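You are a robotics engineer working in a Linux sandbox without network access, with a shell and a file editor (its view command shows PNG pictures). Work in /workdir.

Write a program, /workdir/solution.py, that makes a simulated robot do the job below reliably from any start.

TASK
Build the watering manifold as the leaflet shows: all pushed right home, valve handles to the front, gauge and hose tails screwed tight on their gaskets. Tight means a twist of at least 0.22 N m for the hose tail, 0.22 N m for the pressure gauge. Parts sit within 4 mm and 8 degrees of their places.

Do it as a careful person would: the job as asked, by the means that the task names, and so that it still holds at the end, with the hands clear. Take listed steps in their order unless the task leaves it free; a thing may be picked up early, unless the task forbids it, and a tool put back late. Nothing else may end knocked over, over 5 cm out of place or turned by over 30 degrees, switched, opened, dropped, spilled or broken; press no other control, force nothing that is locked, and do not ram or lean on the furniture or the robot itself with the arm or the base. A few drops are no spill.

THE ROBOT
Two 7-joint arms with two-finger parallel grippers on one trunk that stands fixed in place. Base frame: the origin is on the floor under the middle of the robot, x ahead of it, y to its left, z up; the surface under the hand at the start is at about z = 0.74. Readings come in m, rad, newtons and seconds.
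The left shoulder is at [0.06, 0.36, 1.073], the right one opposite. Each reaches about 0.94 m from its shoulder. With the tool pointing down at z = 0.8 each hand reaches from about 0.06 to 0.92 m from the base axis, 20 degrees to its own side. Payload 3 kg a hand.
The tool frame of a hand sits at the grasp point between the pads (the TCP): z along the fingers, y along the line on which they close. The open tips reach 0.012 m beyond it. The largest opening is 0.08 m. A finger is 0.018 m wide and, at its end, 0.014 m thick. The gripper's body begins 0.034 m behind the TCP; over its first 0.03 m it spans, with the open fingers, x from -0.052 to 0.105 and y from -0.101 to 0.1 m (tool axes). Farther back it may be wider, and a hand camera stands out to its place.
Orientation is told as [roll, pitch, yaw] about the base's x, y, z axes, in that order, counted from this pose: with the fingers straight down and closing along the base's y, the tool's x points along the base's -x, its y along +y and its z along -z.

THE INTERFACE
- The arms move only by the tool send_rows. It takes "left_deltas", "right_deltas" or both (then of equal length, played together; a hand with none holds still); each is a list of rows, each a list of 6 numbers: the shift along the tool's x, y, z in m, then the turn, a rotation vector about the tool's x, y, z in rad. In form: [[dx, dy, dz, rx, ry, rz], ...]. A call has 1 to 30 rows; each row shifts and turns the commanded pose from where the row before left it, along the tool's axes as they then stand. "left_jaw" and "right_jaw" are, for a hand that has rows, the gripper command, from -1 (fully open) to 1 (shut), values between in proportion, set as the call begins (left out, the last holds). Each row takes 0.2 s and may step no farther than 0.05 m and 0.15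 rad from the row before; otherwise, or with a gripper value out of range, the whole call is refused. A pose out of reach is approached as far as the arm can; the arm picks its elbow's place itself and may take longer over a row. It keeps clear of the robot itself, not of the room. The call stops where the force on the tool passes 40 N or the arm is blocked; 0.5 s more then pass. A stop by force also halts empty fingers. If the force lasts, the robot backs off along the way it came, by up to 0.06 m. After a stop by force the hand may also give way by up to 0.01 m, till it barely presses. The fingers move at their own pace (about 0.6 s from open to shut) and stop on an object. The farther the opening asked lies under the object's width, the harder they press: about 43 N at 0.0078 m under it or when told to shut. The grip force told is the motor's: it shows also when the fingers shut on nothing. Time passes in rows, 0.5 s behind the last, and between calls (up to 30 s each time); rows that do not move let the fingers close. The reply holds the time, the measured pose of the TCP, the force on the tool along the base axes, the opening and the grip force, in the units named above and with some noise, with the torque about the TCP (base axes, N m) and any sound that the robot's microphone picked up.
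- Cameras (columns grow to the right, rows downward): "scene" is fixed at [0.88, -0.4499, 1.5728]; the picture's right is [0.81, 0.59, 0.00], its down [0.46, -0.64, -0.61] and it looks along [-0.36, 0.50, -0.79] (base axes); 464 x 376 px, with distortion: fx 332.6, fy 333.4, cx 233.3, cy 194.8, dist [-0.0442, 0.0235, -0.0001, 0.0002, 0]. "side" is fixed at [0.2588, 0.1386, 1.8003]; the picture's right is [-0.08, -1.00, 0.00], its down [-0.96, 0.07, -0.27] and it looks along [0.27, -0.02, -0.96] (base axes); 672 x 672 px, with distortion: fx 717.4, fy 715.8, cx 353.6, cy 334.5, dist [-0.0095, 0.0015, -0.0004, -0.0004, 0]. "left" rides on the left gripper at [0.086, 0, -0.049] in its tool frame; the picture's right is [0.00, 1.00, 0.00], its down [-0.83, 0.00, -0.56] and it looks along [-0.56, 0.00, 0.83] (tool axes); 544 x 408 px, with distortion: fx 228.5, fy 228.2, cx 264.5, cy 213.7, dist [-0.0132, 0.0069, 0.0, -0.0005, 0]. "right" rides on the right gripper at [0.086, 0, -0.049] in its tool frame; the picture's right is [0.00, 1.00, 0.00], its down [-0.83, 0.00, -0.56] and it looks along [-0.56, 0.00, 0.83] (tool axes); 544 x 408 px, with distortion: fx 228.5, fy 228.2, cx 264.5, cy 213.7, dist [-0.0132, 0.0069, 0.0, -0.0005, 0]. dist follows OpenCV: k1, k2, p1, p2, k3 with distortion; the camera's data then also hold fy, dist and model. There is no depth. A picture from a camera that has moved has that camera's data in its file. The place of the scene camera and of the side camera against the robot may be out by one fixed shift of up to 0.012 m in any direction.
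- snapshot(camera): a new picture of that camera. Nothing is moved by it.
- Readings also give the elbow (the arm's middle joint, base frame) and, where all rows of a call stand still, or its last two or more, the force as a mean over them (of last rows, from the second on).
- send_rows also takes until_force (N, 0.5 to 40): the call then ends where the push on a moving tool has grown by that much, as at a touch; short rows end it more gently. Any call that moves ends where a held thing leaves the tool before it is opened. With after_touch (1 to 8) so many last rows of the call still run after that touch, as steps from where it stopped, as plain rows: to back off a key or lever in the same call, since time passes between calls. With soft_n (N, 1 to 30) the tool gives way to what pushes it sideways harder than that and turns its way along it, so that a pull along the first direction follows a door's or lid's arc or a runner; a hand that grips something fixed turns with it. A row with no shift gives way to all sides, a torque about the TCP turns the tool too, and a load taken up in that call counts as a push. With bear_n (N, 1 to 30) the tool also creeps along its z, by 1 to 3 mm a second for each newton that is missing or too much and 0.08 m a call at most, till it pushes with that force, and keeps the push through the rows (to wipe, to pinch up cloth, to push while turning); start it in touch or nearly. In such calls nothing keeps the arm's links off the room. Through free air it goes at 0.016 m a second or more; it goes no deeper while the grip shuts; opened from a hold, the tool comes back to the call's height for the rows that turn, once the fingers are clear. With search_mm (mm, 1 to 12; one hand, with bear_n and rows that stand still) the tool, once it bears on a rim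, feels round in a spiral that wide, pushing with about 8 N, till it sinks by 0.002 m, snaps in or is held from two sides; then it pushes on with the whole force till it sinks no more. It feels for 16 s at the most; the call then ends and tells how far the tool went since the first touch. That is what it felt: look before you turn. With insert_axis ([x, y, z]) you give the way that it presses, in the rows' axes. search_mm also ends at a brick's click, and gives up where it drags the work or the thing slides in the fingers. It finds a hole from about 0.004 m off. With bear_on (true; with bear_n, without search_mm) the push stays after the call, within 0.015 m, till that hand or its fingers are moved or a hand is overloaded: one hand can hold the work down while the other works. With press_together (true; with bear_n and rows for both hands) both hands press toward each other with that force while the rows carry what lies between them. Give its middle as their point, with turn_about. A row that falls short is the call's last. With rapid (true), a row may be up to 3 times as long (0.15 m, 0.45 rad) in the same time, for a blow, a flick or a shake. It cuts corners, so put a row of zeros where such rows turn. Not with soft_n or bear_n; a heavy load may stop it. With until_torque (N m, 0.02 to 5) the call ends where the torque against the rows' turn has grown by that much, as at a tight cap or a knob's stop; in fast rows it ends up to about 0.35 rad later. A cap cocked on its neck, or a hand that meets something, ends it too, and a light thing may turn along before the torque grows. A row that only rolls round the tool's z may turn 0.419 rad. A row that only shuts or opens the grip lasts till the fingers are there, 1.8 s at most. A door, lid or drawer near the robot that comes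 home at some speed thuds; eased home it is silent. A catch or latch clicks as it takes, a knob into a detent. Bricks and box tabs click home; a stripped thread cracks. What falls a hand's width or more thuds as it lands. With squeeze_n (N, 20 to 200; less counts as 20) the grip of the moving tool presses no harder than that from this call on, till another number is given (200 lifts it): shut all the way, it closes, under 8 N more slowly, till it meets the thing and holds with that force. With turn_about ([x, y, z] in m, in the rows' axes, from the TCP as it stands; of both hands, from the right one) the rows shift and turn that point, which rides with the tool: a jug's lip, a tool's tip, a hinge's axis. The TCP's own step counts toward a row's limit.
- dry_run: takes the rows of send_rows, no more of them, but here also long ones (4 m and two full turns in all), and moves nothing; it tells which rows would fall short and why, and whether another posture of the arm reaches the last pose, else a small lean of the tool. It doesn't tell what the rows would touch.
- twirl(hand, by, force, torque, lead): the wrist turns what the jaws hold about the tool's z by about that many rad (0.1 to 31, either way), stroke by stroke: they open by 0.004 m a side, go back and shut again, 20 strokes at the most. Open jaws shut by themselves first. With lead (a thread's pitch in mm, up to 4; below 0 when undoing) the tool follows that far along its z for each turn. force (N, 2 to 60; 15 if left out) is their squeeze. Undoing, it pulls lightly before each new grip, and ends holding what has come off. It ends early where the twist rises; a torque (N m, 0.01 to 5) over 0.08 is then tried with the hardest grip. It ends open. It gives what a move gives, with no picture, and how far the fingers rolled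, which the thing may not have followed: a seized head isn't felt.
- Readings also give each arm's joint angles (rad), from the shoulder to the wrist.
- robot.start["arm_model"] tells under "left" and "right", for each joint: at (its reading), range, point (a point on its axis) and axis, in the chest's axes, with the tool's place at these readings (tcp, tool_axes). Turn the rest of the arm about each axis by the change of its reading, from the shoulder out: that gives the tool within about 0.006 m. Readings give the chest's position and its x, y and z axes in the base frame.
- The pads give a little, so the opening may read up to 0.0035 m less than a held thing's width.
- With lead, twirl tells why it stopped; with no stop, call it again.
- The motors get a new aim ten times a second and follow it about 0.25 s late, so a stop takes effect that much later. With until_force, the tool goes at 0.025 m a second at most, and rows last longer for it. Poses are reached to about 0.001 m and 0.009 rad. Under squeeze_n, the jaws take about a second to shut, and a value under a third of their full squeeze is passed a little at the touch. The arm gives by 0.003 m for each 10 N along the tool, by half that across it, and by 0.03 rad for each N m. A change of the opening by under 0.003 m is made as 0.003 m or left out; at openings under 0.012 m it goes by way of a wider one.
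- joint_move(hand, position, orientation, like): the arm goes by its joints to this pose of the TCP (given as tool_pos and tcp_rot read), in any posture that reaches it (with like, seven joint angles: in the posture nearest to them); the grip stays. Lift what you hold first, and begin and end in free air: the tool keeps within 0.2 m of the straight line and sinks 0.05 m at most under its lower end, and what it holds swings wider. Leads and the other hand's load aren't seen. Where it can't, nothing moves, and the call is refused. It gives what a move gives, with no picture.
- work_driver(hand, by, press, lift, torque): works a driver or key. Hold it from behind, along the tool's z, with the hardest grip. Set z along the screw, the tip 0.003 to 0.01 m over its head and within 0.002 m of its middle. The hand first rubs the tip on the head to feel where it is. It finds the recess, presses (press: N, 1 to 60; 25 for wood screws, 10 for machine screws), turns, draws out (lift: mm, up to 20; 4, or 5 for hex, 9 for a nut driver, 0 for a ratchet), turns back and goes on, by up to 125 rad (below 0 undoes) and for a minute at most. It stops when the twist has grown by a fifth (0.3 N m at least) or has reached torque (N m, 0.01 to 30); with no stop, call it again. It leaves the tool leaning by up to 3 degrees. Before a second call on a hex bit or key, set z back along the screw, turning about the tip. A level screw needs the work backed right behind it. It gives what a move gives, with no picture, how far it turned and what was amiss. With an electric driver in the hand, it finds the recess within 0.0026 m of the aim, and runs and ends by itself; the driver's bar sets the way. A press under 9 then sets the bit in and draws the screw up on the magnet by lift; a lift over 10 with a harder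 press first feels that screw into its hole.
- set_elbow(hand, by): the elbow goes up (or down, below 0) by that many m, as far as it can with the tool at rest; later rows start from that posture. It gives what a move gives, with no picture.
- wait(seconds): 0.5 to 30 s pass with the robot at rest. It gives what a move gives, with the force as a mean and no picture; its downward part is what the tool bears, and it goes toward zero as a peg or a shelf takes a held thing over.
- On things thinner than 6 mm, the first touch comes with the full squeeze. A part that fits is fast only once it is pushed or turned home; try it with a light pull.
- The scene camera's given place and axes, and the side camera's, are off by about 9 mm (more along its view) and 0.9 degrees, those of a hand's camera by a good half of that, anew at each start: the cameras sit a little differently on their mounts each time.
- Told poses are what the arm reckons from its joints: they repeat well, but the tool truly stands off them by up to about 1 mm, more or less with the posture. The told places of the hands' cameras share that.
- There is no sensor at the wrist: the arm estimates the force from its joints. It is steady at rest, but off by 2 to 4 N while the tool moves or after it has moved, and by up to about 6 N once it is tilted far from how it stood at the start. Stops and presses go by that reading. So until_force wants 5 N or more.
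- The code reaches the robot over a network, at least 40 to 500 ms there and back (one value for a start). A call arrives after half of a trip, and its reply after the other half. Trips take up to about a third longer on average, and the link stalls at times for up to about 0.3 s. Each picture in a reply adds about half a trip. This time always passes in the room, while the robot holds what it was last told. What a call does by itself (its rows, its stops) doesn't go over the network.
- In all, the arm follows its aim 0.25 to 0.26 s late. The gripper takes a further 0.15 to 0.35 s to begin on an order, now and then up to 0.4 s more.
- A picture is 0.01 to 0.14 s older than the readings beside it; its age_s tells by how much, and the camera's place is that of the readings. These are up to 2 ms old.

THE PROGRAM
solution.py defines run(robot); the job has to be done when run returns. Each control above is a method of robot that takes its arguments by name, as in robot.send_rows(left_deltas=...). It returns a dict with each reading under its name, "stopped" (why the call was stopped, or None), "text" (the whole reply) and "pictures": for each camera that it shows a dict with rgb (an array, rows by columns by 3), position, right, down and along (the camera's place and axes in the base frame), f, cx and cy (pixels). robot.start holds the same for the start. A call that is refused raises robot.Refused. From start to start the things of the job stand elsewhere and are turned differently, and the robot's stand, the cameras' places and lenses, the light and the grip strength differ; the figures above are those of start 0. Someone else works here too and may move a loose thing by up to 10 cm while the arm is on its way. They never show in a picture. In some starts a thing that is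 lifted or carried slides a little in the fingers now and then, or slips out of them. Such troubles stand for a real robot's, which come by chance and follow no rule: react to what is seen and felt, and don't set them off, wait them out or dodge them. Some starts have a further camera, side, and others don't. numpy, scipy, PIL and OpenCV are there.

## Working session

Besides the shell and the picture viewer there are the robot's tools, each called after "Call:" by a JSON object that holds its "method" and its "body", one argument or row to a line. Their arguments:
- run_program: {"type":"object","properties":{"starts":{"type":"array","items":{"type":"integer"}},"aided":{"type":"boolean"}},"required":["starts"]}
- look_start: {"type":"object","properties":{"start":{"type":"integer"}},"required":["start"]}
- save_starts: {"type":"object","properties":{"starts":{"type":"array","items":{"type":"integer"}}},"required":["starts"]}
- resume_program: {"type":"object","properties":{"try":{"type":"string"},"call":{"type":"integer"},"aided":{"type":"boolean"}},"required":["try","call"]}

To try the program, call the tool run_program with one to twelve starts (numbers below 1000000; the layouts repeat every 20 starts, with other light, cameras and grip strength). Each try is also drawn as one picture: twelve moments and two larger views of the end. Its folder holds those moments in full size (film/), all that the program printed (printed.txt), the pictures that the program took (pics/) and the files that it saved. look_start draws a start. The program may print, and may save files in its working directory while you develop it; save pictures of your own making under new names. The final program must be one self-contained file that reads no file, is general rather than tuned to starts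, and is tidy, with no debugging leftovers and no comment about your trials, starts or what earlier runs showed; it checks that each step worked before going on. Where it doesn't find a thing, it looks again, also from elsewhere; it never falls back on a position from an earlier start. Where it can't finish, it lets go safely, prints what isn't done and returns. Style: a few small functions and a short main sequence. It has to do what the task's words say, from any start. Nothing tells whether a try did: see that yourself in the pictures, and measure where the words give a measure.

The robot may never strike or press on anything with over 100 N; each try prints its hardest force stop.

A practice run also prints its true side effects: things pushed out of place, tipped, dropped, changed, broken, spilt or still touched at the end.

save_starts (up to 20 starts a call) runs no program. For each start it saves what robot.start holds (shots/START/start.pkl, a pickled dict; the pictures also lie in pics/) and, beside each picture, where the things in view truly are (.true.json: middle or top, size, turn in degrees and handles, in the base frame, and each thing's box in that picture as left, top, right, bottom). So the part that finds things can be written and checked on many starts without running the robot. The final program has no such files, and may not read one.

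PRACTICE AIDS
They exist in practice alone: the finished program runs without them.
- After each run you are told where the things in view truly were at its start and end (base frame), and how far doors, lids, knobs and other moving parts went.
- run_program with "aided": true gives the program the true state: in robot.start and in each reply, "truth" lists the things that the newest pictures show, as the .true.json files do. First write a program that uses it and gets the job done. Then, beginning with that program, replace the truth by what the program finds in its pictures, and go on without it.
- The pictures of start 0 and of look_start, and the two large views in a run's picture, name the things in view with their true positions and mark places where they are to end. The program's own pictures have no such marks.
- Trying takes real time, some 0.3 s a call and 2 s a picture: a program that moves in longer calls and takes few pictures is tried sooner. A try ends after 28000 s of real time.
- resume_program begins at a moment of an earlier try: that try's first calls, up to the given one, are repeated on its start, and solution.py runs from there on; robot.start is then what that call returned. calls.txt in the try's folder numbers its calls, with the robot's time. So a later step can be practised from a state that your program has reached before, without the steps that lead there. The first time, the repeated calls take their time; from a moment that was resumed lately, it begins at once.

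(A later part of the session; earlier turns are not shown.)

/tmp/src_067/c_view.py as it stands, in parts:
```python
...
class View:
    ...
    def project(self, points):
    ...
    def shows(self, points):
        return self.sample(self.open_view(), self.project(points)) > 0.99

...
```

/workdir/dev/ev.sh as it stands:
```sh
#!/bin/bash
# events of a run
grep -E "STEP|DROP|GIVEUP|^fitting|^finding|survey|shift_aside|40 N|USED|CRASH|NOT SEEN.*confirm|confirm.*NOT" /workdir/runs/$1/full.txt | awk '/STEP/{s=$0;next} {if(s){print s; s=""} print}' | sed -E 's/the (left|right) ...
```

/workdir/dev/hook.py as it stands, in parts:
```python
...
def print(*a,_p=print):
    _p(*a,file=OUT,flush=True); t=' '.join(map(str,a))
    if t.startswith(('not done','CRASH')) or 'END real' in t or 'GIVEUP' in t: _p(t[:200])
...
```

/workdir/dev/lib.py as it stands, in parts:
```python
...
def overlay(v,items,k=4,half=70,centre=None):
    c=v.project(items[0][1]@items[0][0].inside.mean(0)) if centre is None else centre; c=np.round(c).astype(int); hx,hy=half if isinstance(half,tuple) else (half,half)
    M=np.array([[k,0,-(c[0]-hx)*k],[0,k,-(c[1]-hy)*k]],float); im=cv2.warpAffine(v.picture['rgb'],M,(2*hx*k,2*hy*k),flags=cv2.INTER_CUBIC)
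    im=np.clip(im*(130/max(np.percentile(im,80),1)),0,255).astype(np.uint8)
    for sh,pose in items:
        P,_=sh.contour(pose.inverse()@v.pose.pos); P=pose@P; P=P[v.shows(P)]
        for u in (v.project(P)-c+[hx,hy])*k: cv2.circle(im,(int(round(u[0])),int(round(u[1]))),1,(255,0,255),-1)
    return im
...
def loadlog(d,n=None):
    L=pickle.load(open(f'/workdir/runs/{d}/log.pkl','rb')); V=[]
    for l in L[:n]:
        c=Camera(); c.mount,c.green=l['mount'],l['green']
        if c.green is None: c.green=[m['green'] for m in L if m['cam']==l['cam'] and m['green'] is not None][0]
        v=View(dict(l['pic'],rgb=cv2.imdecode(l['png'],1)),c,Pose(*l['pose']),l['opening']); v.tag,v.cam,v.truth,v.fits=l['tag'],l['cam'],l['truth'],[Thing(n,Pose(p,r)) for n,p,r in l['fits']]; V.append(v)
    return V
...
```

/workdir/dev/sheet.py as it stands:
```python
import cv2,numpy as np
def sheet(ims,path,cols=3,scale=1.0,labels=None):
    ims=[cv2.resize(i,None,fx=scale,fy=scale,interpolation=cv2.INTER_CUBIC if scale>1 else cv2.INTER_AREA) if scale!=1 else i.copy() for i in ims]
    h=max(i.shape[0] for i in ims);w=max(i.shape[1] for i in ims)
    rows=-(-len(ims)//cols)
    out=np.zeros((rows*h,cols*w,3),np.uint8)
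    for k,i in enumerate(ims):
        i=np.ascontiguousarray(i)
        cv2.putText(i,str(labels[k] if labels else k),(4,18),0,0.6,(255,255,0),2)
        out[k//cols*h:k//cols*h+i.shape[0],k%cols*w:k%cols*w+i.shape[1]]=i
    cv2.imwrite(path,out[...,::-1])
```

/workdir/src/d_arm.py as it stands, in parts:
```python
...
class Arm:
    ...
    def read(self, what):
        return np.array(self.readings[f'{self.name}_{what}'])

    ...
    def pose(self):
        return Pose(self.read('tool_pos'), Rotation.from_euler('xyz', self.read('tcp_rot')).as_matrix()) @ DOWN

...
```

```bash
cd /workdir; for s in 37 38 39 40; do echo "== $s"; dev/ev.sh 068_start$s 200 | head -40; done
```

```text
== 37
 73 #43 survey 17 [] v10
 167 #86 STEP 2 riser
 188 #98 v30 held riser [ 0.2 0.1 -0.3 0.2] 0.51 [-0.3 0. 20.3 1.3] 0.77 USED true-nominal(tool) [ 0.1 0.1 21.6] t0 F24.3
 272 #150 STEP 5 red valve
fitting the red valve: the part has slipped out of the left hand
 329 #191 survey 16 [] v44
fitting the red valve: no red valve is in sight
 394 #223 survey 16 [] v56
fitting the red valve: no red valve is in sight
 460 #255 survey 16 [] v68
fitting the red valve: no red valve is in sight
 523 #287 survey 16 [] v80
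fitting the red valve: no red valve is in sight
 593 #319 survey 16 [] v92
fitting the red valve: no red valve is in sight
 659 #351 survey 16 [] v104
fitting the red valve: no red valve is in sight
 732 #386 survey 16 [] v116
fitting the red valve: no red valve is in sight
 798 #418 survey 16 [] v128
fitting the red valve: no red valve is in sight
 861 #450 survey 16 [] v140
fitting the red valve: no red valve is in sight
 928 #482 survey 16 [] v152
fitting the red valve: no red valve is in sight
 995 #514 survey 16 [] v164
fitting the red valve: no red valve is in sight
== 38
 94 #43 survey 17 [] v10
 342 #155 STEP 5 red valve
 363 #167 v42 held red valve [ 0.3 -0.1 -0.1 0.2] 0.19 [ 0.3 0.6 0.9 -1.7] 0.37 USED true-nominal(tool) [-0.5 0.6 0.7] t2 F22.8
fitting the red valve: the red valve is not seen in its place
 446 #212 survey 17 ['red valve [552.2 143.5 878.4] t0 true [0.557, 0.144, 0.879] y-96 t0'] v46
 723 #356 STEP 10 gasket
fitting the gasket: the gasket is not on the spigot
 969 #496 survey 17 [, 'gasket [339.8 704.3 766.5] t89 true [0.569, 0.142, 0.905] y-76 t0'] v78
1175 #612 STEP 12 gasket
1175 #612 shift_aside gasket left tilt 89>14 cost 1.8 tilts 54 20  [339.9 701.8 767.4] -> [422.9 286.3 746.6]
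fitting the gasket: the gasket is not seen where it should be
1266 #656 survey 16 [] v96
fitting the gasket: no gasket is in sight
1359 #699 survey 16 [] v107
fitting the gasket: no gasket is in sight
1447 #741 survey 17 ['gasket [354.6 685.3 764.4] t59 true [0.569, 0.142, 0.905] y-76 t0'] v118
1447 #741 shift_aside gasket left tilt 59>0 cost 1.5 tilts 41 18  [357. 684.8 765.2] -> [415.7 278.6 743. ]
fitting the gasket: the gasket is not seen where it should be
1546 #781 survey 16 [] v130
fitting the gasket: no gasket is in sight
1632 #818 survey 16 [] v141
fitting the gasket: no gasket is in sight
1719 #858 survey 17 ['gasket [354.6 685.4 764.4] t59 true [0.569, 0.142, 0.905] y-76 t0'] v152
1719 #858 shift_aside gasket left tilt 59>0 cost 1.5 tilts 41 18  [357. 684.9 765.2] -> [415.7 282.6 743. ]
fitting the gasket: the gasket is not seen where it should be
1818 #898 survey 16 [] v164
fitting the gasket: no gasket is in sight
1910 #942 survey 16 [] v175
fitting the gasket: no gasket is in sight
2001 #985 survey 17 ['gasket [352.6 685.6 764.4] t59 true [0.569, 0.142, 0.905] y-76 t0'] v186
2001 #985 shift_aside gasket left tilt 59>0 cost 1.5 tilts 41 18  [354.9 685. 765.2] -> [415.7 286.6 743. ]
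fitting the gasket: the gasket is not seen where it should be
2106 #1031 survey 16 [] v198
fitting the gasket: no gasket is in sight
2189 #1068 survey 16 [] v209
fitting the gasket: no gasket is in sight
== 39
 76 #43 survey 17 [] v10
 76 #43 STEP 0 stop end
 76 #43 shift_aside adaptor left tilt 0>0 cost 0.3 tilts 0 0  [568.7 -67.9 740. ] -> [300. -95.9 741. ]
 260 #141 STEP 4 riser
fitting the riser: the part has slipped out of the left hand
 328 #182 survey 17 ['riser [661.7 278.5 752. ] t89 true [0.665, 0.276, 0.753] y-98 t90'] v42
 328 #182 shift_aside riser left ANYHOW tilt 89>89 cost 0.0 tilts 0 0  [629.5 282.7 753. ] -> [614.2 -80.3 754. ]
 405 #219 survey 17 ['riser [ 645.1 -104.1 752. ] t89 true [0.644, -0.103, 0.753] y-135 t90'] v54
 405 #219 shift_aside riser left tilt 89>0 cost 2.2 tilts 41 47  [ 668.3 -126.8 753. ] -> [ 555.6 -182.9 741. ]
 497 #261 STEP 5 red valve
fitting the red valve: the part has slipped out of the left hand
 565 #306 survey 16 [] v74
fitting the red valve: no red valve is in sight
 632 #338 survey 16 [] v86
fitting the red valve: no red valve is in sight
 700 #370 survey 16 [] v98
fitting the red valve: no red valve is in sight
 773 #402 survey 16 [] v110
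fitting the red valve: no red valve is in sight
 848 #437 survey 16 [] v122
fitting the red valve: no red valve is in sight
 915 #469 survey 16 [] v134
fitting the red valve: no red valve is in sight
 986 #501 survey 16 [] v146
fitting the red valve: no red valve is in sight
1058 #533 survey 16 [] v158
fitting the red valve: no red valve is in sight
1129 #565 survey 16 [] v170
fitting the red valve: no red valve is in sight
1200 #597 survey 16 [] v182
fitting the red valve: no red valve is in sight
1271 #629 survey 16 [] v194
fitting the red valve: no red valve is in sight
== 40
 95 #43 survey 17 [] v10
 95 #43 STEP 0 stop end
 95 #43 shift_aside hose tail right tilt 0>0 cost 0.3 tilts 0 0  [395.8 -62.2 740. ] -> [370. 163.3 741. ]
```

```bash
cd /workdir; grep -A8 "STEP 5" runs/068_start37/full.txt | cut -c1-220;  grep -A8 "STEP 5" runs/068_start39/full.txt | cut -c1-220; ls runs/068_start37 runs/068_start37/film; python3 - <<'E'
exec(open('/workdir/dev/lib.py').read())
ims=[]
for d,n,p in (('068_start37',56,[0.745,0.164,0.767]),('068_start39',86,[0.71,0.322,0.773])):
    V=loadlog(d,n)[n-12:n-2]
    S=sorted(V,key=lambda v:np.linalg.norm(v.pose.pos-p)+(not v.shows(np.array([p]))[0]))[:4]
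    ims.append(np.hstack([overlay(v,[],k=2,half=(90,80),centre=v.project(np.array(p))) for v in S])); print([t for t in V[0].truth if 'red' in t['name']],[t for v in V for t in v.truth if 'red' in t['name']][:1])
cv2.imwrite('v/a.png',np.vstack(ims)[...,::-1])
E
```

```text
 272 #150 STEP 5 red valve
 272 #150 push_on red valve left  tilt 0>0 cost 0.4 tilts 0 0 yaws -5 -29 [677.6 263.2 740. ] -> [567.4 192.5 841. ]
 276 #152   v40 take red valve met 0.62 [677.5 262.9 740. ] d [-0.1 -0.4  0. ] [0.  0.  2.3] true [0.668, 0.258, 0.778] y-65 t0
 283 #157     held w 0.0400 f 23.9
 283 #158     send_rows left [676.8 262.7 924.4] F [-0.8, -0.7, -1.5] w 0.018 stopped in row 3 (left hand): the held thing left the tool 
fitting the red valve: the part has slipped out of the left hand
 299 #170   v42 look_at_stem red valve NOT SEEN met 0.17 like 0.01 d [0. 0. 0.] [0. 0. 0.] true [0.745, 0.164, 0.767] y-175 t90
 329 #191 survey 16 [] v44
fitting the red valve: no red valve is in sight
 497 #261 STEP 5 red valve
 497 #261 push_on red valve left  tilt 0>0 cost 0.4 tilts 0 0 yaws -5 15 [558.1 450.  740. ] -> [517.5 293.4 841. ]
 503 #262     SHORT swing cross park 20 from [518.4   7.4 903.4] to [ 330. -560. 1080.] err [-0.8  1.8  3.9] [-0.3 -0.1  0.1] F [ 0.2 -1.2 -0.9] w 0.0418 q [-0.3 -0.7 -0.3  2.7 -0.2  1.2 -0.4]
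 503 #264     joint_move right [ 329.8 -560.  1079.9] F [-1.0, -0.8, 0.2] w 0.0418  
 508 #267   v70 take red valve met 0.61 [559.3 449.2 740. ] d [ 1.2 -0.8  0. ] [ 0.   0.  -1.1] true [0.549, 0.453, 0.778] y-111 t0
 516 #272     held w 0.0410 f 25.9
 516 #273     send_rows left [558.1 449.  890.1] F [-1.1, -0.1, -0.2] w 0.026 stopped in row 3 (left hand): the held thing left the tool 
fitting the red valve: the part has slipped out of the left hand
 532 #285   v72 look_at_stem red valve NOT SEEN met 0.13 like 0.01 d [0. 0. 0.] [0. 0. 0.] true [0.71, 0.322, 0.773] y-157 t136
runs/068_start37:
calls.txt
film
film.png
full.txt
log.pkl
pics
printed.txt
solution.py
state00.pkl
state01.pkl
state02.pkl
state03.pkl
state04.pkl
state05.pkl

runs/068_start37/film:
00_0s.png
01_32s.png
02_65s.png
03_128s.png
04_162s.png
05_235s.png
06_296s.png
07_437s.png
08_545s.png
09_755s.png
10_887s.png
11_1024s.png
[{'name': 'red outlet valve', 'centre': [0.745, 0.164, 0.767], 'size': [0.041, 0.062, 0.076], 'yaw': -175.0, 'tilt': 90, 'foot_top_z': [0.732, 0.802]}] [{'name': 'red outlet valve', 'centre': [0.745, 0.164, 0.767], 'size': [0.041, 0.062, 0.076], 'yaw': -175.0, 'tilt': 90, 'foot_top_z': [0.732, 0.802]}]
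[{'name': 'red outlet valve', 'centre': [0.71, 0.322, 0.773], 'size': [0.041, 0.062, 0.076], 'yaw': -157.0, 'tilt': 136, 'foot_top_z': [0.723, 0.822]}] [{'name': 'red outlet valve', 'centre': [0.71, 0.322, 0.773], 'size': [0.041, 0.062, 0.076], 'yaw': -157.0, 'tilt': 136, 'foot_top_z': [0.723, 0.822]}]
```

View /workdir/v/a.png

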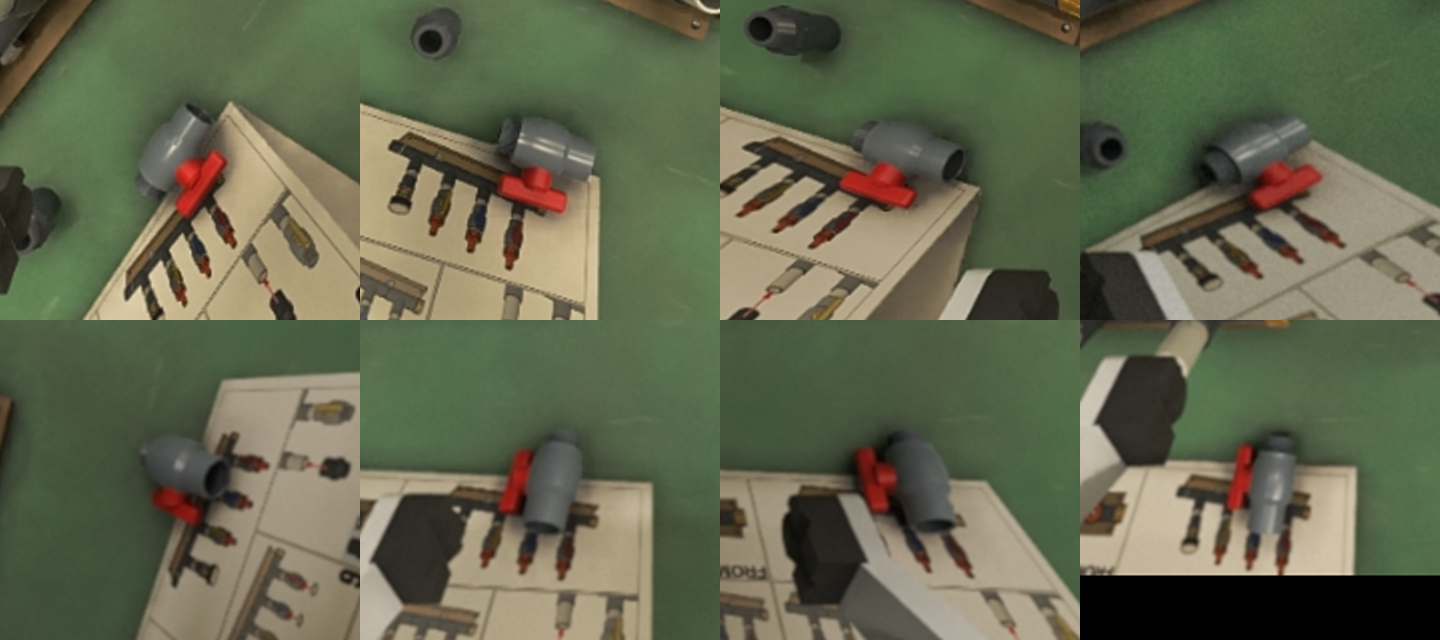

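```bash
cd /workdir; wc -l src/*.py; cat src/a_head.py src/b_shapes.py src/c_view.py
```

```text
   70 src/a_head.py
  151 src/b_shapes.py
  150 src/c_view.py
  170 src/d_arm.py
  154 src/e_find.py
   87 src/f_bench.py
  221 src/g_plan.py
  174 src/h_look.py
  294 src/i_work.py
   56 src/j_main.py
 1527 total
"""Builds the watering manifold with two arms, guided by the two hand cameras."""
import itertools
from collections import Counter
from contextlib import contextmanager, suppress
from dataclasses import dataclass, replace

import cv2
import numpy as np
from scipy.ndimage import distance_transform_edt, map_coordinates
from scipy.optimize import least_squares
from scipy.spatial import cKDTree
from scipy.spatial.transform import Rotation

TABLE = 0.74
X, Y, UP = np.eye(3)
deg = np.radians


class Trouble(Exception):
    """A step did not work."""


def turn(vector):
    return Rotation.from_rotvec(vector).as_matrix()


def unit(vectors):
    return vectors / (np.linalg.norm(vectors, axis=-1, keepdims=True) + 1e-12)


def wrap(angle):
    return (angle + np.pi) % (2 * np.pi) - np.pi


@dataclass(eq=False)
class Pose:
    pos: np.ndarray
    rot: np.ndarray

    def __matmul__(self, other):
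        """Chains two poses, or carries points from this frame into its parent."""
        if isinstance(other, Pose):
            return Pose(self @ other.pos, self.rot @ other.rot)
        return np.asarray(other) @ self.rot.T + self.pos

    def inverse(self):
        return Pose(-self.pos @ self.rot, self.rot.T)

    def moved(self, shift):
        return Pose(self.pos + shift, self.rot)

    def raised(self, level):
        """The pose, lifted to that height if it is lower."""
        return self.moved(UP * max(level - self.pos[2], 0))

    @property
    def axis(self):
        return self.rot[:, 2]

    @property
    def tilt(self):
        return np.arccos(np.clip(self.rot[2, 2], -1, 1))

    @property
    def yaw(self):
        return np.arctan2(self.rot[1, 0], self.rot[0, 0])


def frame(x=0.0, y=0.0, z=0.0, yaw=0.0, pitch=0.0):
    return Pose(np.array([x, y, z]), turn(UP * yaw) @ turn(Y * pitch))
# ---------------------------------------------------------------- shapes of the parts

class Turned:
    """A turned solid, given by its section: (radius, height) corners in mm, anticlockwise."""
    CELL, MARGIN, SIDES = 0.00025, 0.02, 32

    def __init__(self, colour, section, place=frame()):
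        self.colour, self.place = colour, place
        self.section = np.array(section) / 1000
        self.low = self.section[:, 1].min() - self.MARGIN
        cells = (self.section - [0, self.low]) / self.CELL
        solid = np.zeros((cells.max(0) + self.MARGIN / self.CELL).astype(int)[::-1], np.uint8)
        cv2.fillPoly(solid, [np.round(cells).astype(np.int32)], 1)
        outside, inside = distance_transform_edt(1 - solid), distance_transform_edt(solid)
        self.depth = (outside - np.maximum(inside - 1, 0)) * self.CELL
        reach, top = self.section.max(0)
        self.corners = place @ list(itertools.product((-reach, reach), (-reach, reach), (self.low + self.MARGIN, top)))

    def distance(self, points):
        p = self.place.inverse() @ points
        cells = np.stack([p[..., 2] - self.low, np.hypot(p[..., 0], p[..., 1])]) / self.CELL
        return map_coordinates(self.depth, cells, order=0, mode='nearest')

    def edges(self):
        """Rows of point, direction, the normals of the two faces that meet there, and sharpness."""
        def spun(vector, shift=0.0):
            angle = (np.arange(self.SIDES) + shift) * 2 * np.pi / self.SIDES
            return np.c_[vector[0] * np.cos(angle), vector[0] * np.sin(angle), np.full(self.SIDES, vector[1])]

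        steps = np.roll(self.section, -1, 0) - self.section
        normals = unit(steps[:, ::-1] * [1, -1])
        rows = []
        for corner, step, normal, before in zip(self.section, steps, normals, np.roll(normals, 1, 0)):
            if corner[0] > 0 and before[0] * normal[1] > before[1] * normal[0]:
                rows.append((spun(corner), spun([1, 0], self.SIDES / 4), spun(before), spun(normal),
                             before @ normal < 0.6))
            count = int(abs(step[1]) / 0.003) if corner[0] > 0 else 0
            for part in (np.arange(count) + 0.5) / max(count, 1):
                rows.append((spun(corner + part * step), spun(unit(step)), spun(normal, -0.5), spun(normal, 0.5), False))
        rot = self.place.rot.T
        return np.vstack([np.c_[self.place @ p, t @ rot, a @ rot, b @ rot, np.full(self.SIDES, sharp)]
                          for p, t, a, b, sharp in rows])


class Slab:
    """A box between two corners in mm."""

    def __init__(self, colour, low, high):
        self.colour, self.corners = colour, np.array([low, high]) / 1000

    def distance(self, points):
        beyond = np.maximum(self.corners[0] - points, points - self.corners[1])
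        return np.linalg.norm(np.maximum(beyond, 0), axis=-1) + np.minimum(beyond.max(-1), 0)

    def edges(self):
        rows, middle, half = [], self.corners.mean(0), np.ptp(self.corners, axis=0) / 2
        for along, first, second in ((X, Y, UP), (X, -Y, UP), (Y, X, UP), (Y, -X, UP)):
            for step in np.arange(0.003 - half @ along, half @ along, 0.005):
                rows.append(np.r_[middle + half * (first + second) + step * along, along, first, second, 1])
        return np.array(rows)


class Shape:
    """Coloured pieces, with their edges and with sample points inside, on and around them."""

    def __init__(self, *pieces):
        self.pieces = pieces
        self.edges = np.vstack([piece.edges() for piece in pieces])
        corners = np.vstack([piece.corners for piece in pieces])
        spans = zip(corners.min(0) - 0.012, corners.max(0) + 0.012)
        grid = np.stack(np.meshgrid(*[np.arange(a, b, 0.003) for a, b in spans]), -1)
        grid += np.random.default_rng(0).uniform(-0.0015, 0.0015, grid.shape)
        depth = self.distance(grid)
        beside = np.minimum.accumulate(depth, axis=2) > 0.005

        def some(chosen, count):
            return np.random.default_rng(0).permutation(grid[chosen])[:count]

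        inner, hues = (depth < -0.0005) & (depth > -0.008), self.colours(grid)
        self.inside = np.vstack([some(inner & (hues == hue), 90) for hue in np.unique(hues[inner])])
        self.around, self.skin = some(beside & (depth < 0.01), 150), some((depth < 0.0002) & (depth > -0.002), 1500)

    def colours(self, points):
        """The paint of the piece that is nearest to each point."""
        nearest = np.argmin([piece.distance(points) for piece in self.pieces], axis=0)
        return np.array([HUES[piece.colour] for piece in self.pieces])[nearest]

    def distance(self, points):
        return np.min([piece.distance(points) for piece in self.pieces], axis=0)

    def contour(self, eye):
        """Points and directions of the outline and the creases that are seen from eye."""
        sight = unit(eye - self.edges[:, :3])
        first, second = [(self.edges[:, k:k + 3] * sight).sum(1) > 0 for k in (6, 9)]
        shown = (first != second) | (first & (self.edges[:, 12] > 0))
        edges, sight = self.edges[shown], sight[shown]
        rays = edges[:, None, :3] + sight[:, None] * np.geomspace(0.0005, 0.08, 24)[:, None]
        edges = edges[self.distance(rays).min(1) > -0.0005]
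        return edges[:, :3], edges[:, 3:6]


def tube(colour, radius, low, high, bore=0.0, place=frame()):
    mouth = [(bore, high), (bore, high - 2), (0, high - 2)] if bore else [(0, high)]
    return Turned(colour, [(0, low), (radius, low), (radius, high), *mouth], place)


def valve(colour):
    body = [(0, 0), (15.7, 0), (15.7, 15), (19.2, 24), (20.5, 31), (20.7, 44), (19.5, 52), (17.8, 62), (13, 62),
            (13, 76), (8.8, 76), (8.8, 74), (0, 74)]
    return Shape(Turned('grey', body), tube(colour, 11.3, 18, 30.5, place=frame(z=0.0375, pitch=deg(90))),
                 tube(colour, 5.8, 13.5, 65, place=frame(x=0.0355)))


# Log colour of each paint against the table's: the two ends of its run of (red/green, blue/green),
# the spread beside that run, and the range of its lightness.
PAINTS = {
    'table': ((-0.12, -0.09), (0.07, 0.045), 0.035, (-1.5, 0.8)),
    'white': ((0.19, 0.1), (0.29, 0.24), 0.035, (-0.7, 1.5)),
    'grey': ((0.08, 0.17), (0.24, 0.33), 0.04, (-1.1, 0.3)),
    'black': ((0.15, 0.15), (0.4, 0.05), 0.12, (-3.0, -1.4)),
    'wood': ((0.44, 0.0), (0.52, -0.19), 0.045, (-0.8, 0.8)),
    'orange': ((0.95, -0.2), (1.2, -1.0), 0.11, (-1.4, 0.6)),
    'red': ((1.1, 0.12), (1.8, 0.05), 0.11, (-1.4, 0.6)),
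    'yellow': ((0.46, -0.38), (0.45, -2.4), 0.08, (-1.4, 0.6)),
    'blue': ((-0.05, 0.6), (-0.33, 0.95), 0.11, (-1.4, 0.6)),
}
HUES = {name: k for k, name in enumerate(PAINTS)}
SOCKETS = (0.1425, 0.0475, -0.0475, -0.1425)  # along the manifold, from the brass end
PEGS = [frame(y=y, z=0.0207) for y in (0.0975, 0.0325, -0.0325, -0.0975)]
PIPE = frame(z=0.036, yaw=deg(90), pitch=deg(90))
SHAPES = {
    'manifold': Shape(tube('grey', 15.7, -189, 190, place=PIPE), tube('white', 13, -216, -189, place=PIPE),
                      tube('yellow', 17.6, 190, 210.5, place=PIPE), Slab('wood', (-40, -199.5, 0), (40, 199.5, 11.7)),
                      *[tube('grey', 15.7, 36, 82.5, 13.1, frame(y=y)) for y in SOCKETS]),
    'peg strip': Shape(Slab('wood', (-30, -130, 0), (30, 130, 8)),
                       *[tube('wood', r, -12.7, top, place=peg) for peg in PEGS for r, top in ((12.3, 1), (16.3, -1.8))]),
    'stop end': Shape(Turned('grey', [(13.2, 0), (15.8, 0), (15.8, 24.5), (14, 27.5), (0, 27.5), (0, 24), (13.2, 24)])),
    'riser': Shape(tube('white', 13, 0, 70, 10.4)),
    'red valve': valve('red'),
    'blue valve': valve('blue'),
    'yellow valve': valve('yellow'),
    'adaptor': Shape(tube('grey', 15.7, 0, 22), tube('grey', 17.8, 22, 36), tube('grey', 13, 36, 50, 8.8)),
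    'gasket': Shape(Turned('black', [(15 + 2.4 * np.cos(a), 2 * np.sin(a)) for a in np.arange(8) * np.pi / 4])),
    'hose tail': Shape(Turned('orange', [(13.7, 0), (16.8, 0), (16.8, 15), (7.8, 15), (7.9, 36), (7.1, 42.6),
                                         (4.6, 42.6), (4.6, 12), (13.7, 12)])),
    'gauge': Shape(tube('yellow', 16.8, 0, 16), tube('black', 24.9, 23.5, 43.7), tube('white', 22.7, 40, 44)),
}
# Tilt and roll, in degrees, of the parts that have fallen over.
LYING = {'end': [(90, 0), (180, 0)], 'riser': [(90, 0)], 'valve': [(90, 70), (90, 0), (90, -70)],
         'adaptor': [(90, 0), (180, 0)], 'gasket': [(18, 0), (35, 0), (60, 0), (90, 0)], 'tail': [(112, 0)],
         'gauge': [(70, 0), (180, 0)]}
# ---------------------------------------------------------------- pictures

def hand_boxes(opening):
    """The hand as boxes in the tool frame, the fingers first."""
    boxes = []
    for side in (-1, 1):
        for thick, back, front in ((0.015, -0.009, 0.012), (0.026, -0.034, -0.009)):
            near, far = sorted(side * (opening / 2 + np.array([0, thick])))
            boxes.append([(-0.0095, near, back), (0.0095, far, front)])
    return np.array(boxes + [[(-0.022, -0.101, -0.1), (0.022, 0.101, -0.034)],
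                             [(-0.034, -0.101, -0.15), (0.034, 0.101, -0.06)],
                             [(-0.052, -0.017, -0.08), (-0.02, 0.017, -0.044)],
                             [(0.02, -0.016, -0.1), (0.11, 0.016, -0.047)],
                             [(-0.046, -0.046, -0.26), (0.046, 0.046, -0.1)]])


def corners(boxes):
    return np.array([corner for box in boxes for corner in itertools.product(*box.T)])


def log_colour(rgb):
    r, g, b = np.moveaxis(np.log(rgb + 4), -1, 0)
    return np.stack([(r + g + b) / 3, r - g, b - g], -1)


class Camera:
    """What is learnt about a hand camera: how it sits on its mount and how it shows the table's green."""

    def __init__(self):
        self.mount, self.green = np.zeros(6), None

    def learn_green(self, views):
        spots = np.array(list(itertools.product(np.arange(0.32, 0.75, 0.01), np.arange(-0.4, 0.5, 0.01), [TABLE])))
        seen = np.vstack([log_colour(v.sample(v.rgb, v.project(spots[v.shows(spots)]))) for v in views])
        tint = seen[:, 1] + seen[:, 2]
        self.green = np.median(seen[tint < np.percentile(tint, 85)], axis=0)


class View:
    """A picture from a hand camera."""

    def __init__(self, picture, camera, tool, opening):
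        self.picture, self.camera = picture, camera
        u, _, vt = np.linalg.svd(np.stack([picture['right'], picture['down'], picture['along']], 1))
        self.told = Pose(np.array(picture['position']), u @ vt)
        self.rgb = cv2.GaussianBlur(picture['rgb'].astype(np.float32), (0, 0), 0.8)
        self.tones = self.rgb @ np.float32([[0.33, -1.2, 0.8], [0.34, 2.4, 0.0], [0.33, -1.2, -0.8]])
        self.tool, self.opening, self.cached = tool, opening, {}

    @property
    def pose(self):
        return self.told @ Pose(self.camera.mount[3:], turn(self.camera.mount[:3]))

    def project(self, points):
        p, lens = self.pose.inverse() @ points, self.picture
        x, y = [np.clip(p[..., k] / np.maximum(p[..., 2], 1e-3), -3, 3) for k in (0, 1)]
        k1, k2, p1, p2, k3 = lens['dist']
        r = x * x + y * y
        gain = 1 + np.minimum(r, 3) * (k1 + np.minimum(r, 3) * k2)
        return np.stack([lens['f'] * (x * gain + 2 * p1 * x * y + p2 * (r + 2 * x * x)) + lens['cx'],
                         lens['fy'] * (y * gain + p1 * (r + 2 * y * y) + 2 * p2 * x * y) + lens['cy']], -1)

    @staticmethod
    def sample(image, pixels):
        if pixels.size == 0:
            return np.zeros(pixels.shape[:-1] + image.shape[2:], np.float32)
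        grid = pixels.astype(np.float32).reshape(len(pixels), -1, 2)
        return cv2.remap(image, grid, None, cv2.INTER_LINEAR).reshape(pixels.shape[:-1] + image.shape[2:])

    def open_view(self):
        """1 where the hand itself is not in the way."""
        key = ('open', *self.camera.mount)
        if key not in self.cached:
            mask = np.ones(self.rgb.shape[:2], np.float32)
            for box in hand_boxes(self.opening)[:5]:
                pixels = self.project(self.tool @ corners([box]))
                cv2.fillConvexPoly(mask, cv2.convexHull(np.round(pixels).astype(np.int32)), 0)
            size = 7 if self.camera.mount.any() else 31
            self.cached[key] = cv2.erode(mask, np.ones((size, size)), borderValue=0)
        return self.cached[key]

    def shows(self, points):
        return self.sample(self.open_view(), self.project(points)) > 0.99

    def paints(self):
        """For each pixel, how likely each paint is. A thin dark line counts as black, however blurred."""
        if 'paints' not in self.cached:
            colour, like = log_colour(self.rgb) - self.camera.green, []
            for first, last, spread, lightness in PAINTS.values():
                run, tint = np.subtract(last, first), colour[..., 1:] - first
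                beside = tint - np.clip(tint @ run / (run @ run), 0, 1)[..., None] * run
                beyond = colour[..., 0] - np.clip(colour[..., 0], *lightness)
                like.append((1 + (beside ** 2).sum(-1) / spread ** 2 / 6 + (beyond / 0.35) ** 2) ** -4)
            dip = cv2.morphologyEx(colour[..., 0], cv2.MORPH_BLACKHAT, np.ones((9, 9)))
            line = np.clip(dip / 0.4 - 0.5, 0, 1)
            shares = like / (sum(like) + 0.01) * (1 - line)
            shares[HUES['black']] += line
            self.cached['paints'] = np.moveaxis(shares, 0, -1).astype(np.float32, order='C')
        return self.cached['paints']

    def edges_near(self, points, directions, reach):
        """The picture's edges within reach (pixels) of a contour: pixel, normal and strength of each."""
        pixels = self.project(points)
        along = unit(self.project(points + directions * 0.0005) - pixels)
        normals = along[:, ::-1] * [1, -1]
        offsets = np.arange(-reach - 1.5, reach + 1.6, 0.5)
        lines = pixels[:, None] + offsets[:, None] * normals[:, None]
        tones = sum(self.sample(self.tones, lines + k * along[:, None]) for k in (-1, 0, 1)) / 3
        slope = np.linalg.norm(tones[:, 4:] - tones[:, :-4], axis=-1) / (tones[..., 0].mean(1, keepdims=True) + 25)
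        left, middle, right = slope[:, :-2], slope[:, 1:-1], slope[:, 2:]
        offsets = offsets[3:-3]
        peaks = np.minimum(middle, 0.25) * ((middle >= left) & (middle > right)) * np.exp(-0.5 * (offsets / reach) ** 2)
        best = (np.arange(len(points)), peaks.argmax(1))
        fine = 0.25 * (left - right)[best] / np.minimum((left + right - 2 * middle)[best], -1e-6)
        found = pixels + (offsets[best[1]] + np.clip(fine, -0.25, 0.25))[:, None] * normals
        return found, normals, np.where(peaks[best] > 0, np.clip(middle[best] / 0.12 - 0.25, 0, 1), 0)


def fit_edges(views, shapes, place, values, spread, reaches=(4, 3, 2, 1.5)):
    """Adjusts values till the shapes, at the poses that place(values) gives, lie on the pictures' edges.

    spread tells how far off each value may be. Returns the values and the share of the contours that was met.
    """
    first = np.array(values, float)
    steps, met = np.zeros(len(first)), 0.0
    for reach in reaches:
        matches = []
        for (k, pose), view in itertools.product(enumerate(place(first + steps * spread)), views):
            points, directions = shapes[k].contour(pose.inverse() @ view.pose.pos)
            shown = view.shows(pose @ points)
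            if shown.sum() > 5:
                matches.append((view, k, points[shown],
                                *view.edges_near(pose @ points[shown], directions[shown] @ pose.rot.T, reach)))
        if not matches:
            break
        weights = np.concatenate([match[-1] for match in matches])

        def misses(steps):
            poses = place(first + steps * spread)
            return np.concatenate([((view.project(poses[k] @ points) - found) * normals).sum(1)
                                   for view, k, points, found, normals, _ in matches])

        def residuals(steps):
            miss = misses(steps) / (0.25 * reach)
            return np.r_[np.sign(miss) * np.sqrt(weights * np.log1p(miss ** 2)), steps]

        steps = least_squares(residuals, steps, max_nfev=12).x
        met = np.mean(weights * (np.abs(misses(steps)) < 1))
    place(first + steps * spread)
    return first + steps * spread, met
```

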